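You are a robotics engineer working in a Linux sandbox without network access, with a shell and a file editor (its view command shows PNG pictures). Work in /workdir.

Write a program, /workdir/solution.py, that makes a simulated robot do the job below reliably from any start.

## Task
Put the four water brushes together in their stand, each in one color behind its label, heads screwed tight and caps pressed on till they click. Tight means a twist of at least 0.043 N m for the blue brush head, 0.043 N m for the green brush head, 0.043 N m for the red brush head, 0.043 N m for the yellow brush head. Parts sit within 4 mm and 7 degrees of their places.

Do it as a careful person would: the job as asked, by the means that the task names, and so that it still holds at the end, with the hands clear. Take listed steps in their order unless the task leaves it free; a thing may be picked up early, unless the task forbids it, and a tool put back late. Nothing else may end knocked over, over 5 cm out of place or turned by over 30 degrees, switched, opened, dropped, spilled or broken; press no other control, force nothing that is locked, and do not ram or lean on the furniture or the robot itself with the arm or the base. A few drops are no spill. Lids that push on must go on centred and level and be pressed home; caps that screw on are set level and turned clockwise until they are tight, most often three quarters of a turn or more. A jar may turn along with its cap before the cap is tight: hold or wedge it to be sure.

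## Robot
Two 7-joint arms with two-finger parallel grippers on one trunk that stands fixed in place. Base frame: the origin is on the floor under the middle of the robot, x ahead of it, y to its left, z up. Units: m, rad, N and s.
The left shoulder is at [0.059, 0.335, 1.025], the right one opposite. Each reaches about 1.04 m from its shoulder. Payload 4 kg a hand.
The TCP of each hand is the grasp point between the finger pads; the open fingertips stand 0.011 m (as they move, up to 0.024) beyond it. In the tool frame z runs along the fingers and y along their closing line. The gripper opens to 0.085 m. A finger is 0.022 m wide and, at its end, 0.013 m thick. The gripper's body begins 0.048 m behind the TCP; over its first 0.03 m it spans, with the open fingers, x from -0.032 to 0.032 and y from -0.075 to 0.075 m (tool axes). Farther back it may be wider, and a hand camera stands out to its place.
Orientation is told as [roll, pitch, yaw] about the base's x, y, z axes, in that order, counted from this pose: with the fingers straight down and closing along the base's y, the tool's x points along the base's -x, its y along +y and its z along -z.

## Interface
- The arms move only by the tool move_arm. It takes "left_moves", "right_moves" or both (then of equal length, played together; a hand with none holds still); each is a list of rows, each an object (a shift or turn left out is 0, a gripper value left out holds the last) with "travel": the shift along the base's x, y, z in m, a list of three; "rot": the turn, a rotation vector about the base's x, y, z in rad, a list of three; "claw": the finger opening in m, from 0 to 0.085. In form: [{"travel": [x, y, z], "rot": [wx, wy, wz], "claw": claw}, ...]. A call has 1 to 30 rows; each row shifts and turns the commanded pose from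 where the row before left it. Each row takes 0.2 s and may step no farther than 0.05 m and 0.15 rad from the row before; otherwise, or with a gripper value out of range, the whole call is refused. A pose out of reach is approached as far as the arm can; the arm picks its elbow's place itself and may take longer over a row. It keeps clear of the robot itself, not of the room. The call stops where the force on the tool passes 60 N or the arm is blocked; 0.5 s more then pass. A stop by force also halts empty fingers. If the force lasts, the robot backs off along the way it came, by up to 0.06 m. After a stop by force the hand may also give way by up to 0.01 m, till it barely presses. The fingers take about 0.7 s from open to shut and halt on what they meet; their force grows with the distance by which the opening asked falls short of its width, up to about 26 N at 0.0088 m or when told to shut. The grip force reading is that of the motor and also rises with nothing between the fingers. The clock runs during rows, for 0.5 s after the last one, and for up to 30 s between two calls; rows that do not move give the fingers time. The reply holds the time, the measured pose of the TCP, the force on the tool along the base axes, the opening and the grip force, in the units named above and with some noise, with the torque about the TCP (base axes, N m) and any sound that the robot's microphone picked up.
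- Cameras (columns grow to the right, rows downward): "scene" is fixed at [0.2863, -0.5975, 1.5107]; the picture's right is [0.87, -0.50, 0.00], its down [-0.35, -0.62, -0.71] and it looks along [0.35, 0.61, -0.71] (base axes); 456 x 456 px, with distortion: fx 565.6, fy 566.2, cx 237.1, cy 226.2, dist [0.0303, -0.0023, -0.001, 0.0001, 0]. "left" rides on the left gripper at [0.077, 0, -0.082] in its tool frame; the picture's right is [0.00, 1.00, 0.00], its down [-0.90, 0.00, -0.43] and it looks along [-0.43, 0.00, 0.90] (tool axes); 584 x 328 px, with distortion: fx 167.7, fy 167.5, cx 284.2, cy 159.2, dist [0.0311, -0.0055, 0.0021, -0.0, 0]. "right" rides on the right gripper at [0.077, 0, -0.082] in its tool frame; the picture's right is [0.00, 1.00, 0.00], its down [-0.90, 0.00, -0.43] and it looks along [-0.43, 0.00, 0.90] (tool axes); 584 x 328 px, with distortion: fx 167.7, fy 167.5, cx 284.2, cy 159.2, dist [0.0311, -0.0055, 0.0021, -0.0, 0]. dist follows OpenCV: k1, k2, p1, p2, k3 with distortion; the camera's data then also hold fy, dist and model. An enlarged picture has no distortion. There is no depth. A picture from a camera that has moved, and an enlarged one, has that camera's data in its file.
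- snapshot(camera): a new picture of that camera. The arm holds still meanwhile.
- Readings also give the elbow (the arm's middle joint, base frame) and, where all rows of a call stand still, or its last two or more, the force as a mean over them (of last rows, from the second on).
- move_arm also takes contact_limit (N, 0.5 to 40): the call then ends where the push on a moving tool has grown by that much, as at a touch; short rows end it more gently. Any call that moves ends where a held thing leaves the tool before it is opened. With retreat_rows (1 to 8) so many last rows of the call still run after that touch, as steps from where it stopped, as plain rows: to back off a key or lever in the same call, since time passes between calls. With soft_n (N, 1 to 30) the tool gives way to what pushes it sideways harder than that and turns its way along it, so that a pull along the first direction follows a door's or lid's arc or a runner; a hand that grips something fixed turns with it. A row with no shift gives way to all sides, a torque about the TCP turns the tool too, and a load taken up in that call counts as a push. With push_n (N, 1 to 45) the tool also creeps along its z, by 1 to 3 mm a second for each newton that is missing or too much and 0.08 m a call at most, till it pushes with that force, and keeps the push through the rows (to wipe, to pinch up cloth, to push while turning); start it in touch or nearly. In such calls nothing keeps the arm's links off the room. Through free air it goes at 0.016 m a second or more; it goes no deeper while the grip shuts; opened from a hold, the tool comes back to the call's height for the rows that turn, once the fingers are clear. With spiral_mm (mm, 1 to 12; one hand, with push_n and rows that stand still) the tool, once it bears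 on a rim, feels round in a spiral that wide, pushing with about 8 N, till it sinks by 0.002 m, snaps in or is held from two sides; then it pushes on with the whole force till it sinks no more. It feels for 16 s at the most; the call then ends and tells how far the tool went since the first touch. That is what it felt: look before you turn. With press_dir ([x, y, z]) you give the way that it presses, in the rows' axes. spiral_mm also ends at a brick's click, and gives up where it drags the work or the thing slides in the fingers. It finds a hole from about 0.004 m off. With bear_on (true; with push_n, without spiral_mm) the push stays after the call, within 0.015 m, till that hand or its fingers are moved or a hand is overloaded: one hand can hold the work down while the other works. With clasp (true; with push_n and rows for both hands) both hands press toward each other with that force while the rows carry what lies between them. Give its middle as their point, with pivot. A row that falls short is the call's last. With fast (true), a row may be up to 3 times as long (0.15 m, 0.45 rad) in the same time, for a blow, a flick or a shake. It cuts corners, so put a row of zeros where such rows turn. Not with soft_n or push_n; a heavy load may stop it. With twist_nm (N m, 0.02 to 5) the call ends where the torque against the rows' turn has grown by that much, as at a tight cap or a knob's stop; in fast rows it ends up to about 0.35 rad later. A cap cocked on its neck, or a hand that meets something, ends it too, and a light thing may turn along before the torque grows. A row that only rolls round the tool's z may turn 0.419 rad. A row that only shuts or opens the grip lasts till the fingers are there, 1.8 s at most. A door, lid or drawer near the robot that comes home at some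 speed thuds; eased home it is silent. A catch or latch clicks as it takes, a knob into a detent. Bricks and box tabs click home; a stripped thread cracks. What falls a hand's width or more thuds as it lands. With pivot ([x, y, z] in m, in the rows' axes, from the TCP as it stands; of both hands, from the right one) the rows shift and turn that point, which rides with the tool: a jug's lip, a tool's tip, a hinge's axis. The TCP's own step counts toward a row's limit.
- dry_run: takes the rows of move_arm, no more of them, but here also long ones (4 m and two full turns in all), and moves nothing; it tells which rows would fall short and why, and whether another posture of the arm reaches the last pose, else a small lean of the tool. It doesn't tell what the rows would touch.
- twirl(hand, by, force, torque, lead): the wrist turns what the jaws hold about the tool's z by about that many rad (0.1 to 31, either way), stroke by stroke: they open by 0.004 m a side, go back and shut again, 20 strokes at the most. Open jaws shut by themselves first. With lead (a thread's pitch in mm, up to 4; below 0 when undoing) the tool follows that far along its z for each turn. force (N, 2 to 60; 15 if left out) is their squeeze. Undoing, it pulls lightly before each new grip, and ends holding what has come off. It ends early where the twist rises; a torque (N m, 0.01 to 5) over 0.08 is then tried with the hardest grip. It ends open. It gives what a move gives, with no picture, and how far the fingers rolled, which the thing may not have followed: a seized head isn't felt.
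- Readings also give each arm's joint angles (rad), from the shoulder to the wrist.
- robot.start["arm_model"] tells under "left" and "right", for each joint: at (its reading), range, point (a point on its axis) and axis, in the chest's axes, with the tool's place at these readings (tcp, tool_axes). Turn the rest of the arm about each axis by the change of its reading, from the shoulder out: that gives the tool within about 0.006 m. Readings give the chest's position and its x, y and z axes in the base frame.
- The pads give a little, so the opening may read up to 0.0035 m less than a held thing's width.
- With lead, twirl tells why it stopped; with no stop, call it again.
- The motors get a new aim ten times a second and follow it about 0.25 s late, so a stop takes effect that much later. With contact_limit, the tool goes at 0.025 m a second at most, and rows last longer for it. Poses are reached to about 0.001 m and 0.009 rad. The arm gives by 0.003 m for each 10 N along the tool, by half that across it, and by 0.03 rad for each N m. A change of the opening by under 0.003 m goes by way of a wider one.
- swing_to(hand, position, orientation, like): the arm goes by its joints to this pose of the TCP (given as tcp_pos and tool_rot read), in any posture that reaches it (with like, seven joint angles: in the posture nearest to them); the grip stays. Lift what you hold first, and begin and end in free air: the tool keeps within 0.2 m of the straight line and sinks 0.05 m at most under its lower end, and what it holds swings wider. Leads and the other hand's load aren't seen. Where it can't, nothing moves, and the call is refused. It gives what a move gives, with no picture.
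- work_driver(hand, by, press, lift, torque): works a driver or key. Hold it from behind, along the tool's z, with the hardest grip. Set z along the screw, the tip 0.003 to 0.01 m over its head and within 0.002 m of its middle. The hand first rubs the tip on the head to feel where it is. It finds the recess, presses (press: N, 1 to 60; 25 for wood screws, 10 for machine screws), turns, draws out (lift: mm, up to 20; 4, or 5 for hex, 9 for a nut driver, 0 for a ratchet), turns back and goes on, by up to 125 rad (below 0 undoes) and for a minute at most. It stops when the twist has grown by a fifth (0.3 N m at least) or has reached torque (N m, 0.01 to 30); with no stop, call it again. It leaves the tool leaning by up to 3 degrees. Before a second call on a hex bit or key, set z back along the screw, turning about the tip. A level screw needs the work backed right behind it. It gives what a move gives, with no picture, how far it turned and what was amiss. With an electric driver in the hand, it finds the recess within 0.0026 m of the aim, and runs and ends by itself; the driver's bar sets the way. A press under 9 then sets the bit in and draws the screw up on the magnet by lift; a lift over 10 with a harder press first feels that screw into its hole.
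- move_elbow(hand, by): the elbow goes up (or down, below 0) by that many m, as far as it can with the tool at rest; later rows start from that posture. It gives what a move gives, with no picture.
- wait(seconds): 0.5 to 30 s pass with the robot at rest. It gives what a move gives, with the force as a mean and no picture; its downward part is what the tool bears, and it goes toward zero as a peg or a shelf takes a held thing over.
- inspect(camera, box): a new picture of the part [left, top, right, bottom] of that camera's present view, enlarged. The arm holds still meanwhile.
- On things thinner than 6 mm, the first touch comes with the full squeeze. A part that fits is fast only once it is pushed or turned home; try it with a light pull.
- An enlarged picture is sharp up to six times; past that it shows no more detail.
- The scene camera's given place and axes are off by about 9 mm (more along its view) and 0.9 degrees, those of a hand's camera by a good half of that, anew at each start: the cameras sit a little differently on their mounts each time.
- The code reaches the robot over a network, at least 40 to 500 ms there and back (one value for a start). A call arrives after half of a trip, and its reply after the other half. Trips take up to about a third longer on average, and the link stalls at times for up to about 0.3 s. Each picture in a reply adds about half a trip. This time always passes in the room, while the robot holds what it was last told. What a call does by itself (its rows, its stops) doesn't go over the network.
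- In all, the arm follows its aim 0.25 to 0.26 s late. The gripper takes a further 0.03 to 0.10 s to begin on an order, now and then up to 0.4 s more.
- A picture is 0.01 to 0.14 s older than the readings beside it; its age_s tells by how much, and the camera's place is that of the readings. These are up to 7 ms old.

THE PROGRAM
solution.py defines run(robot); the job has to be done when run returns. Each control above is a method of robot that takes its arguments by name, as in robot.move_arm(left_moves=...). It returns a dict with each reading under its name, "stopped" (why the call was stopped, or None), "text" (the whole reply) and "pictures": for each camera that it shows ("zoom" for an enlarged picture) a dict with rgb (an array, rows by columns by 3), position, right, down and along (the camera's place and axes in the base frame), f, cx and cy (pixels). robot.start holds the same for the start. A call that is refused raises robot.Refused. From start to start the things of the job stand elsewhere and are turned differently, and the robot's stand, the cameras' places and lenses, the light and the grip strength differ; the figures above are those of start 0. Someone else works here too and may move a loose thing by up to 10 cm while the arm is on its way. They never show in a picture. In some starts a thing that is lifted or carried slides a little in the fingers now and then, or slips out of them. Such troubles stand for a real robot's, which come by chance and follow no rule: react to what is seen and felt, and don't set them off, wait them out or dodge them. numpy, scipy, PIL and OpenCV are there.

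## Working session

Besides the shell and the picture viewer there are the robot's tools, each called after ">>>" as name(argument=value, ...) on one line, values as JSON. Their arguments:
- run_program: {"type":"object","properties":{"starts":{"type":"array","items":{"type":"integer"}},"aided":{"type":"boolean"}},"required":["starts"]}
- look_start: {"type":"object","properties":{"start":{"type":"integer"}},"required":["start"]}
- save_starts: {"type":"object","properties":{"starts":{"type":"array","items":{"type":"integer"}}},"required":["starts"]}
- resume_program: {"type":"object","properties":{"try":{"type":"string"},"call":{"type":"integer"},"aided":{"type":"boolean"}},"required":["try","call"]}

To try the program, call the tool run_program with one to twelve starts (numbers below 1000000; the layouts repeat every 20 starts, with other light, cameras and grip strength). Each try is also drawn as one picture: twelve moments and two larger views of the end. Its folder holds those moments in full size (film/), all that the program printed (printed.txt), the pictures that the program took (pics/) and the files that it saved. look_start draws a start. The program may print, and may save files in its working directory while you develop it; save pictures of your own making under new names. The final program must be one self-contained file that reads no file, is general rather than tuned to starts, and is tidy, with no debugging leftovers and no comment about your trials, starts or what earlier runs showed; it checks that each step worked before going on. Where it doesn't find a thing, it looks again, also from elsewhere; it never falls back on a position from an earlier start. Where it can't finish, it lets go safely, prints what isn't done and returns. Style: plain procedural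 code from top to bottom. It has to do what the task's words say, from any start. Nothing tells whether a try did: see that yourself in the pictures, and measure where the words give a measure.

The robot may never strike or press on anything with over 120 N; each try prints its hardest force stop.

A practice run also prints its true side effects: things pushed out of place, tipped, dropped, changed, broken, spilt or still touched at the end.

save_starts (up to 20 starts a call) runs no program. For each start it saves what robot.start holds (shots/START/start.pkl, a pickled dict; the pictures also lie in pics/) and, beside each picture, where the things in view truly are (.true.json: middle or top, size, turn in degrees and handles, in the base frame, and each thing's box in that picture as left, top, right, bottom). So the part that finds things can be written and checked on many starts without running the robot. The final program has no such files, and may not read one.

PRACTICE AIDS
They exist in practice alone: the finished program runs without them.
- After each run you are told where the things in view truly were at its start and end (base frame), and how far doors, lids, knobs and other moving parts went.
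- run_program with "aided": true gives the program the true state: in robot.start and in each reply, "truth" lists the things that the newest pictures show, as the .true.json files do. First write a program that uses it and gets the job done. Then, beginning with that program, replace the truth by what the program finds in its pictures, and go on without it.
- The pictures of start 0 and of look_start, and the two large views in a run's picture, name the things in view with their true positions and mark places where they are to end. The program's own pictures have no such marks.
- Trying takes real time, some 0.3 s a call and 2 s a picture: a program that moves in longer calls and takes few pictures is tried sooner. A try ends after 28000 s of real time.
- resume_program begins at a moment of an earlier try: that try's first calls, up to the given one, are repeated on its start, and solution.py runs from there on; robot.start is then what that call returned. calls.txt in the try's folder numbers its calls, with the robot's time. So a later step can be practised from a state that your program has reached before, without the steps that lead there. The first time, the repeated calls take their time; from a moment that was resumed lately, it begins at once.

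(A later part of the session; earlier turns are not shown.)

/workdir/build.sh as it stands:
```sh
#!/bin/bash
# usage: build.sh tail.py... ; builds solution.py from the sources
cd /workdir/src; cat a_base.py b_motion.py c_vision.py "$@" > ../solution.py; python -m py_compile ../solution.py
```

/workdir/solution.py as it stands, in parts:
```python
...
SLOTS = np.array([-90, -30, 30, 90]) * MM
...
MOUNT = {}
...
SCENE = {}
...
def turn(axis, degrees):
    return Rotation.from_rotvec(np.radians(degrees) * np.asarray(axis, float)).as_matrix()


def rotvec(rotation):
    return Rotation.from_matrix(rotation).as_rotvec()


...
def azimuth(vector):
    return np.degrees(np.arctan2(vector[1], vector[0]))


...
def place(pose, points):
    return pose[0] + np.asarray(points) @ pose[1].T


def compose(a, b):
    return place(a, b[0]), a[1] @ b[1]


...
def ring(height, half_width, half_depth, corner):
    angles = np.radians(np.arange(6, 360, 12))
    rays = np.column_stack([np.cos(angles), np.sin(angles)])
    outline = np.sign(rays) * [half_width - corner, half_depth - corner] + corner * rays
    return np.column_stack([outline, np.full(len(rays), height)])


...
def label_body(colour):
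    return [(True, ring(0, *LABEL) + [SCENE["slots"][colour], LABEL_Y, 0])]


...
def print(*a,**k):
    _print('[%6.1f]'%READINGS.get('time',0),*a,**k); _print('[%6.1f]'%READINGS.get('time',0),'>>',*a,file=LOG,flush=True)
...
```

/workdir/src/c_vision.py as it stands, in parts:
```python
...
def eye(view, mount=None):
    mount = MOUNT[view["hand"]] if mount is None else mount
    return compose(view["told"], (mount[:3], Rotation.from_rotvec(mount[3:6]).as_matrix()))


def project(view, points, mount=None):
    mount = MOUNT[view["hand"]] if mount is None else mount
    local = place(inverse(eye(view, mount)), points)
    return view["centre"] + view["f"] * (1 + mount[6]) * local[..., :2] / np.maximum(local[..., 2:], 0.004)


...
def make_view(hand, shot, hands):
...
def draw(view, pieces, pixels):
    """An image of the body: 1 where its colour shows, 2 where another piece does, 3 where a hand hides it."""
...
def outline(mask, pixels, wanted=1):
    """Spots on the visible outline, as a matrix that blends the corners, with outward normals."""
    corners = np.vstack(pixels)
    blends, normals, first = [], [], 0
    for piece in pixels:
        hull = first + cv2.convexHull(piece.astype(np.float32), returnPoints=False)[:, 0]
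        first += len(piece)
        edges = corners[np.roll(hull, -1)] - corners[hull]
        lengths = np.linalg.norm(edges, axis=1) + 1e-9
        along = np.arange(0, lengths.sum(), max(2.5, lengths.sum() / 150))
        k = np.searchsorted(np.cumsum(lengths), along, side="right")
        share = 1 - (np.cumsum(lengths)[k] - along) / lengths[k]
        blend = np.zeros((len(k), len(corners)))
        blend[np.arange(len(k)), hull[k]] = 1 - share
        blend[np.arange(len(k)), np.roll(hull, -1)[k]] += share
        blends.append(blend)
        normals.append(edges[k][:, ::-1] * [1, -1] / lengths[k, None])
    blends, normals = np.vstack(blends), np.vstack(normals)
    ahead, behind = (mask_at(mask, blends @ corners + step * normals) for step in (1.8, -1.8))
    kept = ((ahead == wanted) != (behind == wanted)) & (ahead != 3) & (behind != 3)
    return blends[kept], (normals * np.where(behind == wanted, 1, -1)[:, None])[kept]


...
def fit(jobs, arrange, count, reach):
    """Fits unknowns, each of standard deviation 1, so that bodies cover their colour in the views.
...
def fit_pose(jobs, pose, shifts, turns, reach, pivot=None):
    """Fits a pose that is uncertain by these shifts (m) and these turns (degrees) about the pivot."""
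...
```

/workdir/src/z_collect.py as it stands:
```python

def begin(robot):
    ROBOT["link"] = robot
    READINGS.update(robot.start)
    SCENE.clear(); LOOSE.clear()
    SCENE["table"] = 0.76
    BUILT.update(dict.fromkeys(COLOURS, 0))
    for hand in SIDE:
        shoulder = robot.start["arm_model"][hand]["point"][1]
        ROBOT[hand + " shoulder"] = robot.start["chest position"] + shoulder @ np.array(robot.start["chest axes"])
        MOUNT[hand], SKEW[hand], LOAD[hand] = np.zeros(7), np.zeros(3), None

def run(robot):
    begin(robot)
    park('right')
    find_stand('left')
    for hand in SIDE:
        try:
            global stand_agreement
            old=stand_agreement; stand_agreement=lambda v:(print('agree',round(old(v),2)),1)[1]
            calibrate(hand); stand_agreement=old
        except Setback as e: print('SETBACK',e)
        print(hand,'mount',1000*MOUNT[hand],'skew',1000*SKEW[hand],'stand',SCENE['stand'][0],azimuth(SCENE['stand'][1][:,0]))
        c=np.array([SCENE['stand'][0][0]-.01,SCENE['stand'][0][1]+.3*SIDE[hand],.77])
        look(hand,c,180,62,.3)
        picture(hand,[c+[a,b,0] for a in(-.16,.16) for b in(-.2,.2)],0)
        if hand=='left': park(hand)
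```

```bash
cd /workdir; sed -i 's/k = np.searchsorted(np.cumsum(lengths), along, side="right")/k = np.searchsorted(np.cumsum(lengths)[:-1], along, side="right")/' src/c_vision.py; ./build.sh z_collect.py; cat > off.py <<'E'
import sys,pickle,glob,numpy as np,cv2,os,copy
sys.path.insert(0,'/workdir')
import solution as S
from scipy.spatial.transform import Rotation as Rot
np.set_printoptions(precision=3,suppress=True,linewidth=220)
def load(f,state=True):
    d=pickle.load(open(f[:-4]+'.pkl','rb')); sh=dict(d['shot']); sh['rgb']=cv2.imread(f[:-4]+'.png')[...,::-1].copy()
    if state:
        for k,x in d['state'].items():
            t=getattr(S,k); t.clear(); (t.extend if isinstance(t,list) else t.update)(x)
    v=S.make_view(d['hand'],sh,d['hands']); v['d']=d; v['rgb']=sh['rgb']; v['name']=f
    return v
def overlay(v,items,gamma=.7,scale=1):
    im=(255*(v['rgb']/255.)**gamma).astype(np.uint8); im=cv2.resize(im,None,fx=scale,fy=scale,interpolation=cv2.INTER_CUBIC)
    for pieces,pose,col in items:
        P=[(c,S.place(pose,p)) for c,p in pieces]; px=[S.project(v,p) for _,p in P]; m=S.draw(v,P,px)
        for w in (1,2):
            b,n=S.outline(m,px,w)
            for q in b@np.vstack(px):
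                x,y=((q+.5)*scale-.5).round().astype(int); im[y:y+1,x:x+1]=col
    return im
def save(ims,cols,f='/workdir/v/a.png'):
    H=max(i.shape[0] for i in ims); W=max(i.shape[1] for i in ims); M=np.zeros((H*((len(ims)+cols-1)//cols),W*cols,3),np.uint8)
    for k,i in enumerate(ims): M[k//cols*H:k//cols*H+i.shape[0],k%cols*W:k%cols*W+i.shape[1]]=i
    cv2.imwrite(f,M[...,::-1])
E
cat > /tmp/t1.py <<'E'
sys_path=__import__('sys').path.insert(0,'/workdir')
from off import *
ims=[]
for run in sorted(glob.glob('runs/012*')):
  for h in('left','right'):
    V=[load(f) for f in sorted(glob.glob(f'{run}/v*calib*{h}.png'))]
    if len(V)<5: continue
    print(run,h)
    for v in V:
        t=v['d']['tools'][h]; nom=S.compose(t,(S.CAMERA_PLACE,S.CAMERA_AXES)); w=S.rotvec(v['told'][1]@nom[1].T)
        print('   dpos base',1000*(v['told'][0]-nom[0]),'drot base',1000*w,'tool',1000*w@t[1])
    stand=S.SCENE['stand']
    for mode in('told','tcp'):
        if mode=='tcp':
            for v in V: v['told']=S.compose(v['d']['tools'][h],(S.CAMERA_PLACE,Rot.from_matrix(S.CAMERA_AXES).as_matrix()))
        S.MOUNT[h]=np.zeros(7)
        def arrange(u): return (stand[0]+u[:3]*[.01,.01,.005],S.turn(S.UP,3*u[3])@stand[1]),u[4:]*[.005,.005,.005,.008,.008,.008,.006]
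        jobs=[(v,c,S.label_body(c)) for v in V for c in S.COLOURS]
        pose,S.MOUNT[h]=S.fit(jobs,arrange,11,.009)
        res=[]
        for v in V:
            p=S.fit_pose([(v,c,S.label_body(c)) for c in S.COLOURS],pose,.002*np.eye(3)[:2],S.UP,.001); res.append(1000*(p[0]-pose[0])[:2])
        print(mode,1000*S.MOUNT[h],1000*pose[0],S.azimuth(pose[1][:,0]),'res',np.array(res).ravel(),np.sqrt(np.mean(np.square(res))).round(3))
    if '4' in run[-1]:
      for v in V[:3]:
        X,Y=np.meshgrid(np.arange(-.13,.0,.0001*1.4),-np.arange(-.02,.04,.0001*1.4)); uv=S.project(v,S.place(pose,np.stack([X,Y,0*X],-1))).astype(np.float32)
        im=cv2.remap(v['rgb'],uv[...,0],uv[...,1],cv2.INTER_CUBIC); im=(255*(im/255.)**.6).astype(np.uint8)
        for s in S.SLOTS[:2]:
            for q in np.vstack([S.ring(0,*S.LABEL)+[s,S.LABEL_Y,0],S.ring(0,.00925,.00675,.003)+[s,S.HOLE_Y,0]]): cv2.circle(im,(int((q[0]+.13)/.00014),int((.02-q[1])/.00014)),1,(255,255,255),-1)
        ims.append(im)
save(ims,2)
E
python /tmp/t1.py
```

```text
runs/012_start4 left
   dpos base [0.134 1.199 0.382] drot base [0.196 0.497 0.569] tool [-0.619  0.399 -0.26 ]
   dpos base [-0.376  0.95   0.045] drot base [-0.646 -0.536  0.374] tool [ 0.523  0.732 -0.187]
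   dpos base [-0.017  0.954  0.363] drot base [-0.533  0.41  -0.794] tool [-0.945 -0.308  0.309]
   dpos base [-0.599  0.951  0.101] drot base [-1.132 -1.205  0.58 ] tool [-1.131  1.205 -0.585]
   dpos base [-0.605  0.425  0.22 ] drot base [-1.207  0.565 -0.32 ] tool [ 0.554 -1.249 -0.106]
told [-1.113  1.635 -6.773  1.354  0.581  1.781  2.096] [567.625  12.663 803.015] -86.29771129347931 res [ 0.015  0.099  0.048  0.006 -0.005 -0.208  0.014  0.018 -0.085  0.083] 0.084
tcp [-1.746  1.619 -5.555  2.557  3.327  2.177 -0.257] [568.019  11.749 802.165] -86.25436399970673 res [ 0.035 -0.135 -0.047 -0.186  0.014 -0.081 -0.058  0.189  0.102  0.145] 0.116
runs/012_start4 right
   dpos base [-0.678 -0.167 -0.19 ] drot base [-0.914 -0.377 -0.266] tool [ 0.748 -0.67  -0.199]
   dpos base [-0.6    0.163 -0.452] drot base [-0.64  -0.22  -0.799] tool [-0.6   -0.596  0.618]
   dpos base [-0.583 -0.084 -0.238] drot base [0.035 0.234 1.163] tool [ 0.729 -0.225 -0.91 ]
   dpos base [-0.758 -0.08  -0.389] drot base [ 0.099  0.596 -0.003] tool [ 0.097 -0.596  0.005]
   dpos base [-0.954  0.415  0.194] drot base [-1.989 -0.557 -0.997] tool [0.975 2.031 0.428]
told [ 3.467  2.596 -2.007  2.175 -0.694  4.664 -0.233] [567.347  11.703 802.207] -86.12042803496804 res [ 0.01   0.023 -0.015  0.158 -0.003  0.086 -0.026 -0.079  0.034 -0.072] 0.068
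tcp [ 3.359  1.977 -1.064 -0.617  0.915  1.918 -4.507] [568.072  11.823 802.241] -85.94011872441531 res [ 0.043  0.213 -0.208  0.138  0.011 -0.051  0.008 -0.097  0.034 -0.089] 0.114
runs/012_start5 left
   dpos base [ 1.193 -0.677  0.24 ] drot base [-0.456 -0.157  0.446] tool [ 0.137  0.007 -0.643]
   dpos base [ 0.507 -0.959  0.126] drot base [-0.003 -0.115 -1.302] tool [-0.383  0.018  1.249]
   dpos base [ 0.679 -0.99   0.228] drot base [-1.005 -0.959  0.588] tool [-0.332  1.122 -0.953]
   dpos base [ 0.664 -0.802  0.047] drot base [-0.25  -0.874 -0.392] tool [-0.256  0.874  0.388]
   dpos base [ 0.561 -1.258  0.407] drot base [ 0.307 -0.748  1.313] tool [-1.435  0.374 -0.423]
told [ 1.62   0.105  1.942 -1.572 -7.809  3.529  3.326] [692.229  -6.22  802.575] -78.63052093579384 res [-0.037  0.153  0.151 -0.177  0.001 -0.04  -0.023 -0.03  -0.026  0.014] 0.091
tcp [ 1.911  1.268  1.872  5.067 -7.964  2.98   7.788] [691.517  -5.48  801.792] -78.59380863840671 res [-0.121  0.488  0.249 -0.28  -0.014  0.08  -0.031 -0.112 -0.015 -0.052] 0.204
runs/012_start5 right
   dpos base [ 1.11  0.37 -0.13] drot base [ 0.045  0.068 -1.159] tool [0.646 0.075 0.963]
   dpos base [ 0.653  0.319 -0.034] drot base [-0.847  0.177 -0.571] tool [-0.186 -0.865  0.541]
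   dpos base [ 0.969  0.339 -0.106] drot base [-1.481 -0.437 -1.633] tool [-2.193  0.175  0.462]
   dpos base [ 0.61   0.512 -0.283] drot base [-0.733 -0.508 -0.506] tool [-0.735  0.507  0.505]
   dpos base [0.431 0.834 0.069] drot base [-0.486 -0.453 -0.188] tool [ 0.422  0.523 -0.159]
told [-2.732  4.611  6.187  8.414  6.269  2.093  1.545] [692.14   -4.999 802.575] -78.52464951340333 res [-0.029  0.18  -0.079 -0.075  0.047 -0.078 -0.029  0.027  0.024 -0.035] 0.075
tcp [-2.389  4.488  7.351  9.201  4.419  2.742 -1.457] [691.479  -5.163 802.147] -78.5781897611463 res [ 0.011 -0.034 -0.01   0.198 -0.027  0.215 -0.03  -0.101  0.048 -0.105] 0.106
runs/012_start7 left
   dpos base [ 1.519  0.866 -0.01 ] drot base [-0.123  1.57   0.666] tool [-0.732  1.514 -0.31 ]
   dpos base [0.77  0.743 0.225] drot base [-0.626  1.162 -0.033] tool [-1.174  0.415 -0.438]
   dpos base [0.816 0.692 0.077] drot base [-0.919 -0.026 -0.558] tool [-1.057  0.188 -0.053]
   dpos base [0.513 0.715 0.317] drot base [-1.406  1.474  0.695] tool [-1.398 -1.476 -0.709]
   dpos base [0.748 0.211 0.395] drot base [ 0.049  1.749 -0.525] tool [ 1.608 -0.105 -0.86 ]
told [-3.768  1.745 -1.094  8.296  0.628 11.532  5.999] [467.134 -38.748 802.55 ] -93.92399689900576 res [ 0.006  0.076  0.068 -0.369 -0.001  0.027 -0.072 -0.024  0.036  0.079] 0.127
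tcp [-4.171  0.202  0.367  1.3    4.631  6.524  0.041] [466.641 -39.173 801.889] -93.595052443349 res [ 0.003  0.027  0.02  -0.308 -0.011  0.005 -0.039  0.064  0.05   0.041] 0.103
```

View /workdir/v/a.png

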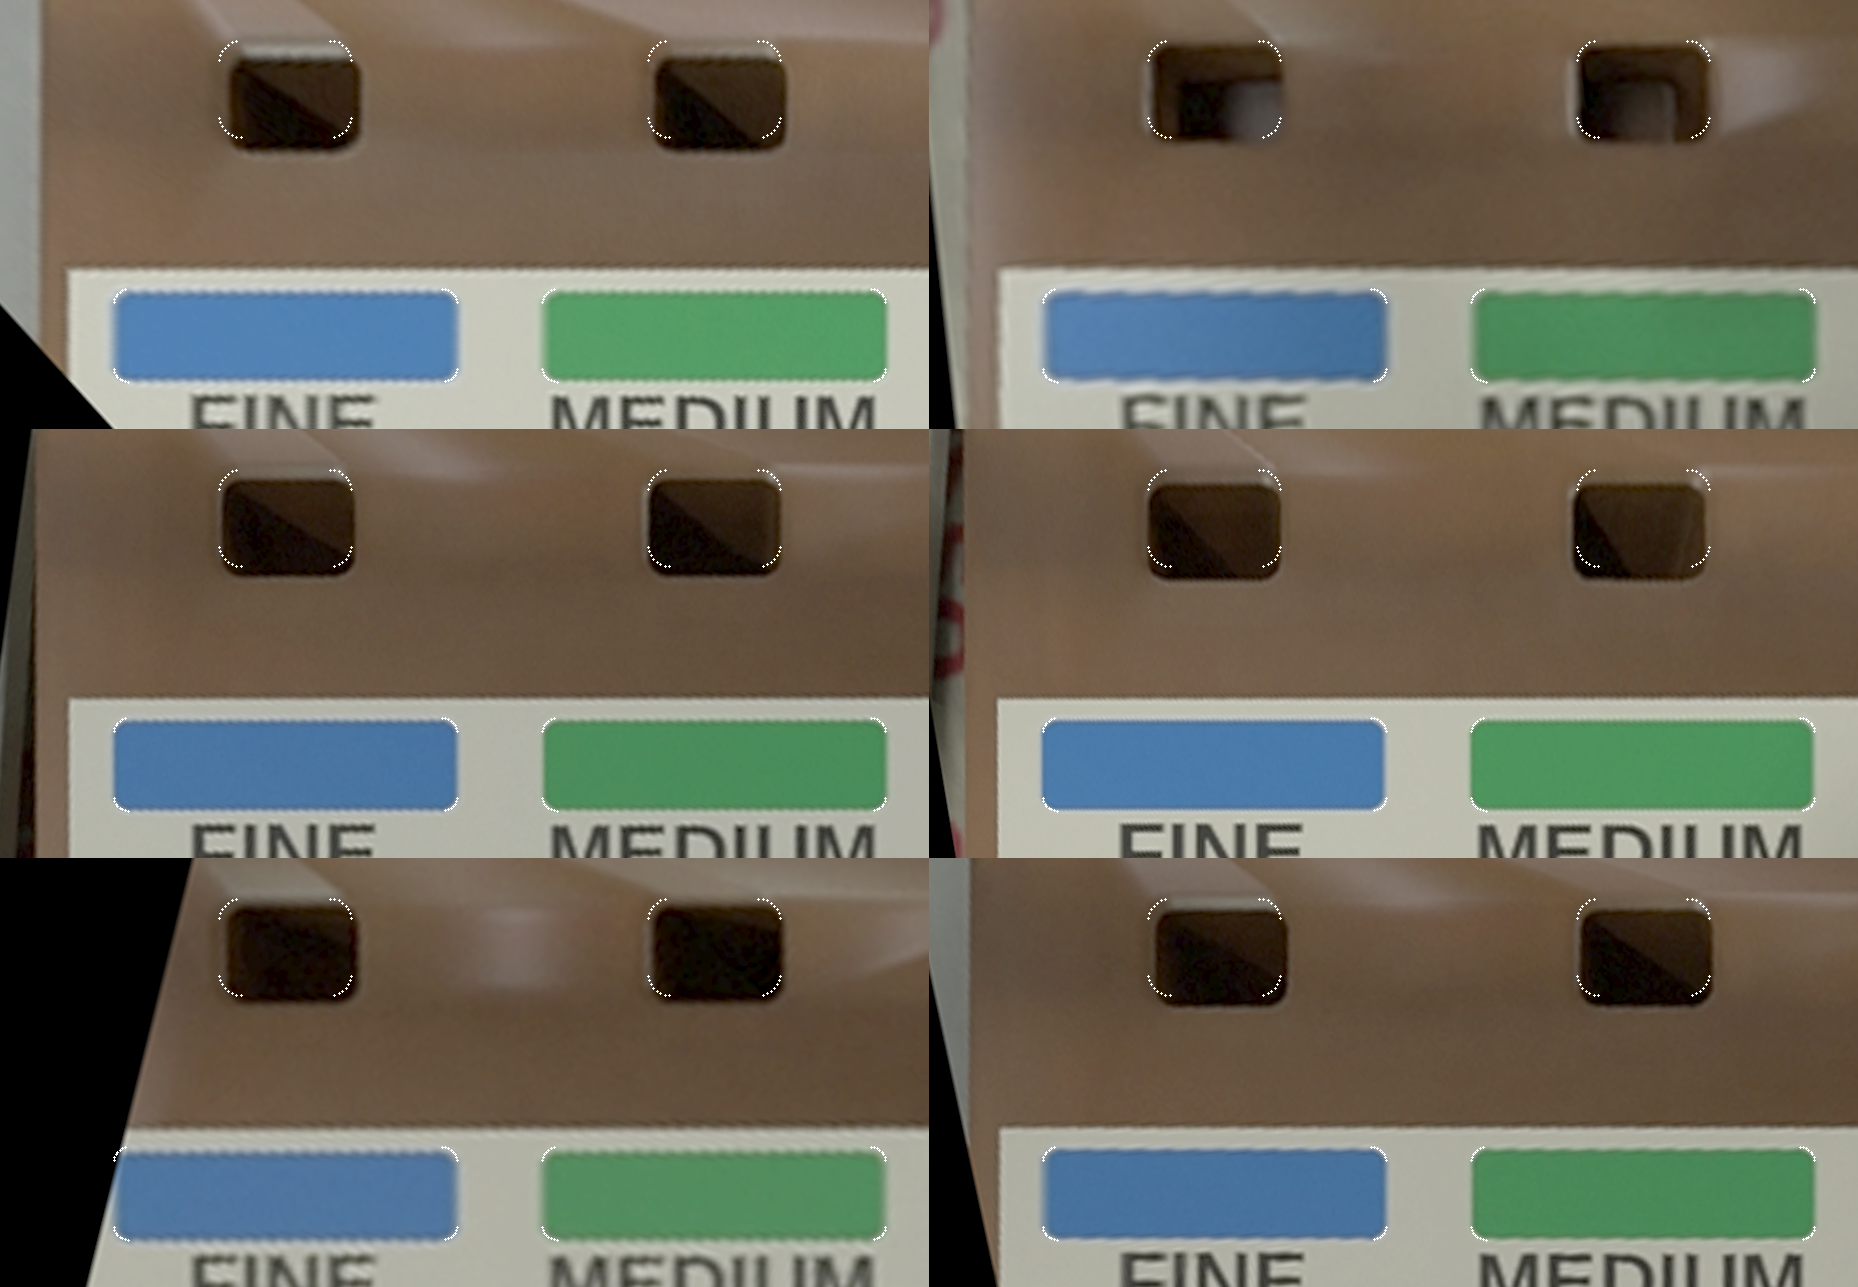

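```bash
cd /workdir && ls -la . src && cat build.sh && cat src/a_base.py
```

```text
.:
total 100
drwxr-xr-x  9 agent agent  4096 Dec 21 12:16 .
drwxr-xr-x 22 root  root   4096 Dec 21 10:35 ..
drwxr-xr-x  2 agent agent  4096 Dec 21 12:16 __pycache__
-rwxr-xr-x  1 agent agent   193 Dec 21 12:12 build.sh
-rw-r--r--  1 agent agent  4294 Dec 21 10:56 cal.py
-rw-r--r--  1 agent agent  1981 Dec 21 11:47 e.py
-rw-r--r--  1 agent agent   576 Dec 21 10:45 mont.py
-rw-r--r--  1 agent agent  1379 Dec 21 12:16 off.py
drwxr-xr-x  2 agent agent  4096 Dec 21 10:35 pics
drwxr-xr-x 15 agent agent  4096 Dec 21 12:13 runs
drwxr-xr-x 22 agent agent  4096 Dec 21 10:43 shots
-rw-r--r--  1 agent agent 32652 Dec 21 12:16 solution.py
drwxr-xr-x  2 agent agent  4096 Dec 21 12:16 src
drwxr-xr-x  3 agent agent  4096 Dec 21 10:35 start0
drwxr-xr-x  2 agent agent  4096 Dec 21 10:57 v
-rw-r--r--  1 agent agent  4773 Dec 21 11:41 xlib.py

src:
total 56
drwxr-xr-x 2 agent agent  4096 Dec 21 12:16 .
drwxr-xr-x 9 agent agent  4096 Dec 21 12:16 ..
-rw-r--r-- 1 agent agent  4730 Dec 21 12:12 a_base.py
-rw-r--r-- 1 agent agent  9600 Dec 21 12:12 b_motion.py
-rw-r--r-- 1 agent agent 17176 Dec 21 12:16 c_vision.py
-rw-r--r-- 1 agent agent  2535 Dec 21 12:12 dev.py
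-rw-r--r-- 1 agent agent  1146 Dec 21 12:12 z_collect.py
#!/bin/bash
# usage: build.sh tail.py... ; builds solution.py from the sources
cd /workdir/src; cat a_base.py b_motion.py c_vision.py "$@" > ../solution.py; python -m py_compile ../solution.py
"""Puts four water brushes together in their stand: all barrels, then all heads, then all caps.

One hand carries a part while the other hand's camera watches from the side. Things are found by
fitting the outlines of their shapes to their colour in the pictures. A pose is a pair
(position, rotation matrix) in the base frame; angles are in degrees.
"""
import itertools

import cv2
import numpy as np
from scipy.ndimage import uniform_filter1d
from scipy.spatial.transform import Rotation

MM = 0.001
UP = np.array([0.0, 0.0, 1.0])
KINDS = ("barrel", "head", "cap")
CARRIER = {"barrel": "left", "head": "right", "cap": "right"}
OTHER = {"left": "right", "right": "left"}
SIDE = {"left": 1, "right": -1}

# Hue, hue tolerance and least saturation of each colour.
COLOURS = {"blue": (212, 24, 0.32), "green": (134, 26, 0.34), "red": (2, 13, 0.45), "yellow": (52, 12, 0.54)}

# A part is a stack of convex pieces (coloured or not, rings); a ring is (height, half width,
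# half depth, corner radius) in mm. A part's origin is the middle of its bottom end.
SHAPES = {
    "barrel": [(True, [(0, 8, 5.5, 2.6), (1.2, 9, 6.5, 3.6), (77, 9, 6.5, 3.6), (82, 7.3, 5.3, 3)]),
               (True, [(82, 3.8, 3.8, 3.8), (87.2, 3.8, 3.8, 3.8), (90, 3, 3, 3)])],
    "head": [(True, [(0, 6.9, 6.9, 6.9), (1.2, 7.9, 7.9, 7.9), (21.5, 7.9, 7.9, 7.9), (22.5, 6.9, 6.9, 6.9)]),
             (False, [(22.5, 4.3, 4.3, 4.3), (30, 4.3, 4.3, 4.3), (38.7, 1.8, 1.8, 1.8)])],
    "cap": [(True, [(0, 6.75, 6.75, 6.75), (4.5, 6.75, 6.75, 6.75)]),
            (False, [(4.5, 6.75, 6.75, 6.75), (8.8, 6.75, 6.75, 6.75)]),
            (True, [(8.8, 6.75, 6.75, 6.75), (40.5, 6.75, 6.75, 6.75), (42, 5.5, 5.5, 5.5)])],
}
LENGTH = {"barrel": 90 * MM, "head": 54 * MM, "cap": 42 * MM}
WIDTH = {"barrel": 18 * MM, "head": 16 * MM, "cap": 13.5 * MM}
SEAT = {"barrel": 0.0, "head": 82 * MM, "cap": 104 * MM}
PITCH = 2 * MM
TIGHT = 0.043

# The stand's frame has its origin in the middle of its top, x along the row and y toward the holes.
STAND_SIZE = np.array([250, 100, 42]) * MM
SLOTS = np.array([-90, -30, 30, 90]) * MM
LABEL = (24 * MM, 6.5 * MM, 2 * MM)
LABEL_Y, HOLE_Y, HOLE_DEPTH = -27 * MM, 7.5 * MM, 30 * MM
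BOARD = 8 * MM

UPPER_ARM, FOREARM, HAND_LENGTH = 0.4208, 0.3143, 0.3095
CAMERA_PLACE = np.array([0.077, 0.0, -0.082])
CAMERA_AXES = np.array([[0, 1, 0], [-0.9026, 0, -0.4305], [-0.4305, 0, 0.9026]]).T

ROBOT = {}
READINGS = {}
MOUNT = {}
SKEW = {}
LOAD = {}
SCENE = {}
LOOSE = []
BUILT = {}


class Setback(Exception):
    """A step did not come out as it should."""


# ---------------------------------------------------------------- geometry

def turn(axis, degrees):
    return Rotation.from_rotvec(np.radians(degrees) * np.asarray(axis, float)).as_matrix()


def rotvec(rotation):
    return Rotation.from_matrix(rotation).as_rotvec()


def degrees_between(a, b):
    return np.degrees(np.arccos(np.clip(a @ b / np.linalg.norm(a) / np.linalg.norm(b), -1, 1)))


def azimuth(vector):
    return np.degrees(np.arctan2(vector[1], vector[0]))


def direction(bearing, elevation=0.0):
    a, e = np.radians([bearing, elevation])
    return np.array([np.cos(e) * np.cos(a), np.cos(e) * np.sin(a), np.sin(e)])


def wrap(degrees):
    return (degrees + 180) % 360 - 180


def attitude(yaw, tilt):
    """Tool rotation with level jaws; at yaw 0 a positive tilt points the fingers forward."""
    across, fingers = direction(yaw + 90), direction(yaw, tilt - 90)
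    return np.column_stack([np.cross(across, fingers), across, fingers])


def yaw_of(rotation):
    return azimuth(rotation[:, 1]) - 90


def place(pose, points):
    return pose[0] + np.asarray(points) @ pose[1].T


def compose(a, b):
    return place(a, b[0]), a[1] @ b[1]


def inverse(pose):
    return -pose[0] @ pose[1], pose[1].T


def shifted(pose, shift):
    return pose[0] + shift, pose[1]


def ring(height, half_width, half_depth, corner):
    angles = np.radians(np.arange(6, 360, 12))
    rays = np.column_stack([np.cos(angles), np.sin(angles)])
    outline = np.sign(rays) * [half_width - corner, half_depth - corner] + corner * rays
    return np.column_stack([outline, np.full(len(rays), height)])


def body(kinds):
    """The pieces of one part, or of several as they sit on each other."""
    return [(coloured, MM * np.vstack([ring(*r) for r in rings]) + (SEAT[kind] - SEAT[kinds[0]]) * UP)
            for kind in kinds for coloured, rings in SHAPES[kind]]


def label_body(colour):
    return [(True, ring(0, *LABEL) + [SCENE["slots"][colour], LABEL_Y, 0])]


def socket(colour):
    """The pose of a barrel that stands upright in this colour's hole."""
    return compose(SCENE["stand"], (np.array([SCENE["slots"][colour], HOLE_Y, -HOLE_DEPTH]), np.eye(3)))
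```

```bash
cd /workdir && cat src/b_motion.py
```

```text
# ---------------------------------------------------------------- the hands and the room they need

def call(control, **arguments):
    try:
        reply = getattr(ROBOT["link"], control)(**arguments)
    except ROBOT["link"].Refused as refusal:
        raise Setback(f"{control} was refused: {refusal}")
    READINGS.update(reply)
    return reply


def tool_pose(hand):
    rotation = Rotation.from_euler("xyz", READINGS[hand + "_tool_rot"]).as_matrix() @ attitude(0, 0)
    return np.array(READINGS[hand + "_tcp_pos"]) - SKEW[hand], rotation


def fingertip(opening):
    return 0.0237 - 0.0127 * (max(opening, 0) / 0.085) ** 2.3


def hand_boxes(opening):
    """Boxes (lower corner, upper corner) in the tool frame that enclose the hand."""
    half, tip = opening / 2, fingertip(opening)
    finger = np.array([[[-0.011, half, tip - 0.0375], [0.011, half + 0.0075, tip]],
                       [[-0.011, half + 0.005, tip - 0.045], [0.011, half + 0.014, tip - 0.006]],
                       [[-0.0195, half, -0.06], [0.0195, half + 0.034, tip - 0.042]]])
    mirrored = finger.copy()
    mirrored[:, :, 1] = -finger[:, ::-1, 1]
    rest = [[[-0.032, -0.06, -0.078], [0.032, 0.06, -0.048]],
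            [[-0.04, -0.06, -0.15], [0.04, 0.06, -0.078]],
            [[0.058, -0.02, -0.12], [0.108, 0.02, -0.068]],
            [[-0.047, -0.048, -0.22], [0.085, 0.048, -0.15]],
            [[-0.047, -0.047, -0.35], [0.047, 0.047, -0.22]]]
    return np.concatenate([finger, mirrored, rest])


def box_corners(boxes):
    return np.array([list(itertools.product(*box.T)) for box in boxes])


def column(pose, length, radius):
    """Balls (x, y, z, radius) that fill a rod."""
    points = place(pose, np.outer(np.linspace(0, length, int(length / 0.008) + 2), UP))
    return np.column_stack([points, np.full(len(points), radius)])


def hand_balls(pose):
    balls = np.array([[0, 0, 0.005, 0.025], [0, 0.02, -0.04, 0.035], [0, -0.02, -0.04, 0.035],
                      [0.083, 0, -0.094, 0.03], [0.05, 0, -0.185, 0.05]]
                     + [[0, 0, z, 0.055] for z in np.arange(-0.08, -0.36, -0.04)])
    return np.column_stack([place(pose, balls[:, :3]), balls[:, 3]])


def obstacles(skip=None):
    """Balls that fill the stand, the brushes in it and the loose parts."""
    balls = [np.array([[0.0, 0.0, 0.0, 0.0]])]
    if "stand" in SCENE:
        top = [(x, y, -0.008) for x in np.linspace(-0.119, 0.119, 21) for y in np.linspace(-0.044, 0.044, 8)]
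        balls.append(np.column_stack([place(SCENE["stand"], top), np.full(len(top), 0.008)]))
        for colour, count in BUILT.items():
            if count and colour != skip:
                kind = KINDS[count - 1]
                balls.append(column(socket(colour), SEAT[kind] + LENGTH[kind] - 0.008, 0.009))
    for part in LOOSE:
        if part is not skip:
            balls.append(column(part["pose"], LENGTH[part["kind"]] - 0.006, WIDTH[part["kind"]] / 2))
    return np.vstack(balls)


def clearance(pose, boxes, balls):
    local = place(inverse(pose), balls[:, :3])[:, None]
    beyond = np.maximum(boxes[:, 0] - local, local - boxes[:, 1])
    distance = np.linalg.norm(np.maximum(beyond, 0), axis=2) + np.minimum(beyond.max(axis=2), 0)
    return (distance.min(axis=1) - balls[:, 3]).min()


def bulk(hand, opening=None):
    """The hand's boxes with one more for the part in it."""
    boxes = hand_boxes(READINGS[hand + "_width"] if opening is None else opening)
    if LOAD[hand] is None:
        return boxes
    ends = place(LOAD[hand]["grip"], [0 * UP, LENGTH[LOAD[hand]["kind"]] * UP])
    return np.concatenate([boxes, [[ends.min(axis=0) - 0.007, ends.max(axis=0) + 0.007]]])


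def lowest(rotation, boxes):
    return np.minimum(boxes[:, 0] * rotation[2], boxes[:, 1] * rotation[2]).sum(axis=1).min()


def wrist_from_shoulder(hand, pose):
    return pose[0] - HAND_LENGTH * pose[1][:, 2] - ROBOT[hand + " shoulder"]


def winding(hand, pose):
    """How far the wrist is rolled away from its end stop, from 0 to 360."""
    return SIDE[hand] * (yaw_of(pose[1]) - azimuth(wrist_from_shoulder(hand, pose))) % 360


def in_reach(hand, pose):
    wrist = wrist_from_shoulder(hand, pose)
    span = np.linalg.norm(wrist)
    if not 0.29 < span < 0.718 or not 20 < winding(hand, pose) < 340:
        return False
    droop = np.arccos((span ** 2 + FOREARM ** 2 - UPPER_ARM ** 2) / (2 * span * FOREARM))
    forearm = direction(azimuth(wrist), np.degrees(np.arcsin(wrist[2] / span) - droop))
    return degrees_between(forearm, pose[1][:, 2]) < 110


def drawn_into_reach(hand, pose):
    wrist = wrist_from_shoulder(hand, pose)
    level = np.linalg.norm(wrist[:2])
    near, far = np.sqrt(np.maximum(np.array([0.3, 0.712]) ** 2 - wrist[2] ** 2, 0.04))
    return shifted(pose, (np.clip(level, near, far) - level) * direction(azimuth(wrist)))


# ---------------------------------------------------------------- moving

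def rows_through(poses):
    return [{"travel": (b[0] - a[0]).tolist(), "rot": rotvec(b[1] @ a[1].T).tolist()}
            for a, b in zip(poses, poses[1:])]


def line(start, goal, step=0.04, swivel=0.14):
    shift, spin = goal[0] - start[0], rotvec(goal[1] @ start[1].T)
    count = int(max(np.linalg.norm(shift) / step, np.linalg.norm(spin) / swivel)) + 1
    return [(start[0] + s * shift, Rotation.from_rotvec(s * spin).as_matrix() @ start[1])
            for s in np.linspace(0, 1, count + 1)]


def play(hand, rows, may_stop=False, **options):
    """Plays rows; a lost part or a stop that was not foreseen is a setback."""
    for first in range(0, len(rows), 30):
        reply = call("move_arm", **{hand + "_moves": rows[first:first + 30]}, **options)
        part = LOAD[hand]
        if part is not None and reply[hand + "_width"] < WIDTH[part["kind"]] - 6 * MM:
            LOAD[hand] = None
            SCENE["fell at"] = tool_pose(hand)[0]
            raise Setback(f"the {part['colour']} {part['kind']} left the fingers")
        if reply["stopped"]:
            if not may_stop:
                raise Setback(reply["stopped"])
            break
    return reply


def move_to(hand, goal, step=0.04, **options):
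    return play(hand, rows_through(line(tool_pose(hand), goal, step)), **options)


def move_by(hand, shift, step=0.04, **options):
    return move_to(hand, shifted(tool_pose(hand), shift), step, **options)


def set_opening(hand, opening):
    if opening > 0:
        LOAD[hand] = None
    call("move_arm", **{hand + "_moves": [{"claw": opening}]})


def settle(hand, goal, tolerance, tries=6):
    """Creeps up on a pose; the arm overshoots small corrections, so each takes out only a share."""
    for _ in range(tries):
        now = tool_pose(hand)
        miss, spin = goal[0] - now[0], rotvec(goal[1] @ now[1].T)
        weighted = np.linalg.norm(miss * [1, 1, 0.4])
        askew = np.linalg.norm(spin) > 0.012
        if weighted < tolerance and not askew:
            return
        share = 0.75 if weighted > 1.5 * MM else 0.5
        move_to(hand, (now[0] + share * miss, Rotation.from_rotvec(0.6 * askew * spin).as_matrix() @ now[1]))


def crossing(hand, goal, swivel, floor, boxes):
    """Poses from above the tool to above the goal, with all of the hand higher than the floor."""
    start = tool_pose(hand)
    lean = rotvec(start[1].T @ turn(UP, -swivel) @ goal[1])
    amount = np.radians(abs(swivel)) + np.linalg.norm(lean)
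    count = int(max(np.linalg.norm(goal[0] - start[0]) / 0.06, amount / 0.33)) + 2
    poses = []
    for s in np.linspace(0, 1, count + 1):
        s -= 0.3 * np.sin(2 * np.pi * s) / (2 * np.pi)
        rotation = turn(UP, s * swivel) @ start[1] @ Rotation.from_rotvec(s * lean).as_matrix()
        position = start[0] + s * (goal[0] - start[0])
        position[2] = max(position[2], floor - lowest(rotation, boxes))
        poses.append(drawn_into_reach(hand, (position, rotation)))
    return poses


def passable(hand, poses):
    kept = np.unique(np.linspace(0, len(poses) - 1, 31).round().astype(int))
    reply = call("dry_run", **{hand + "_moves": rows_through([poses[k] for k in kept])})
    return "fall short" not in reply["text"]


def travel(hand, goal, then=(), skip=None):
    """Goes up, across and down to the goal, if the arm can also go on to the poses in 'then'."""
    start, boxes, balls = tool_pose(hand), bulk(hand), obstacles(skip)
    swivel = (SIDE[hand] * (winding(hand, goal) - winding(hand, start))
              + wrap(azimuth(wrist_from_shoulder(hand, goal)) - azimuth(wrist_from_shoulder(hand, start))))
    for swivel in (swivel, swivel - np.copysign(360, swivel)):
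        for floor in SCENE["table"] + np.arange(0.045, 0.22, 0.015):
            way = crossing(hand, goal, swivel, floor, boxes)
            between = [line(a, b, 0.02, 0.12)[1:] for a, b in zip(way, way[1:])]
            if all(clearance(pose, boxes, balls) > 0.01 for pose in itertools.chain(*between)):
                break
        if passable(hand, [start, *way, goal, *then]):
            break
    else:
        return False
    if np.linalg.norm(way[0][0] - start[0]) > 3 * MM:
        move_to(hand, way[0])
    play(hand, rows_through([tool_pose(hand)] + way[1:]), fast=True)
    if np.linalg.norm(way[-1][0] - goal[0]) > 3 * MM:
        move_to(hand, goal, 0.03)
    now = tool_pose(hand)
    if np.linalg.norm(now[0] - goal[0]) > 0.015 or np.linalg.norm(rotvec(now[1] @ goal[1].T)) > 0.1:
        raise Setback(f"the {hand} hand fell short of where it was sent")
    return True


def park(hand):
    travel(hand, (np.array([0.42, 0.36 * SIDE[hand], SCENE["table"] + 0.26]), attitude(120 * SIDE[hand], 0)))
```

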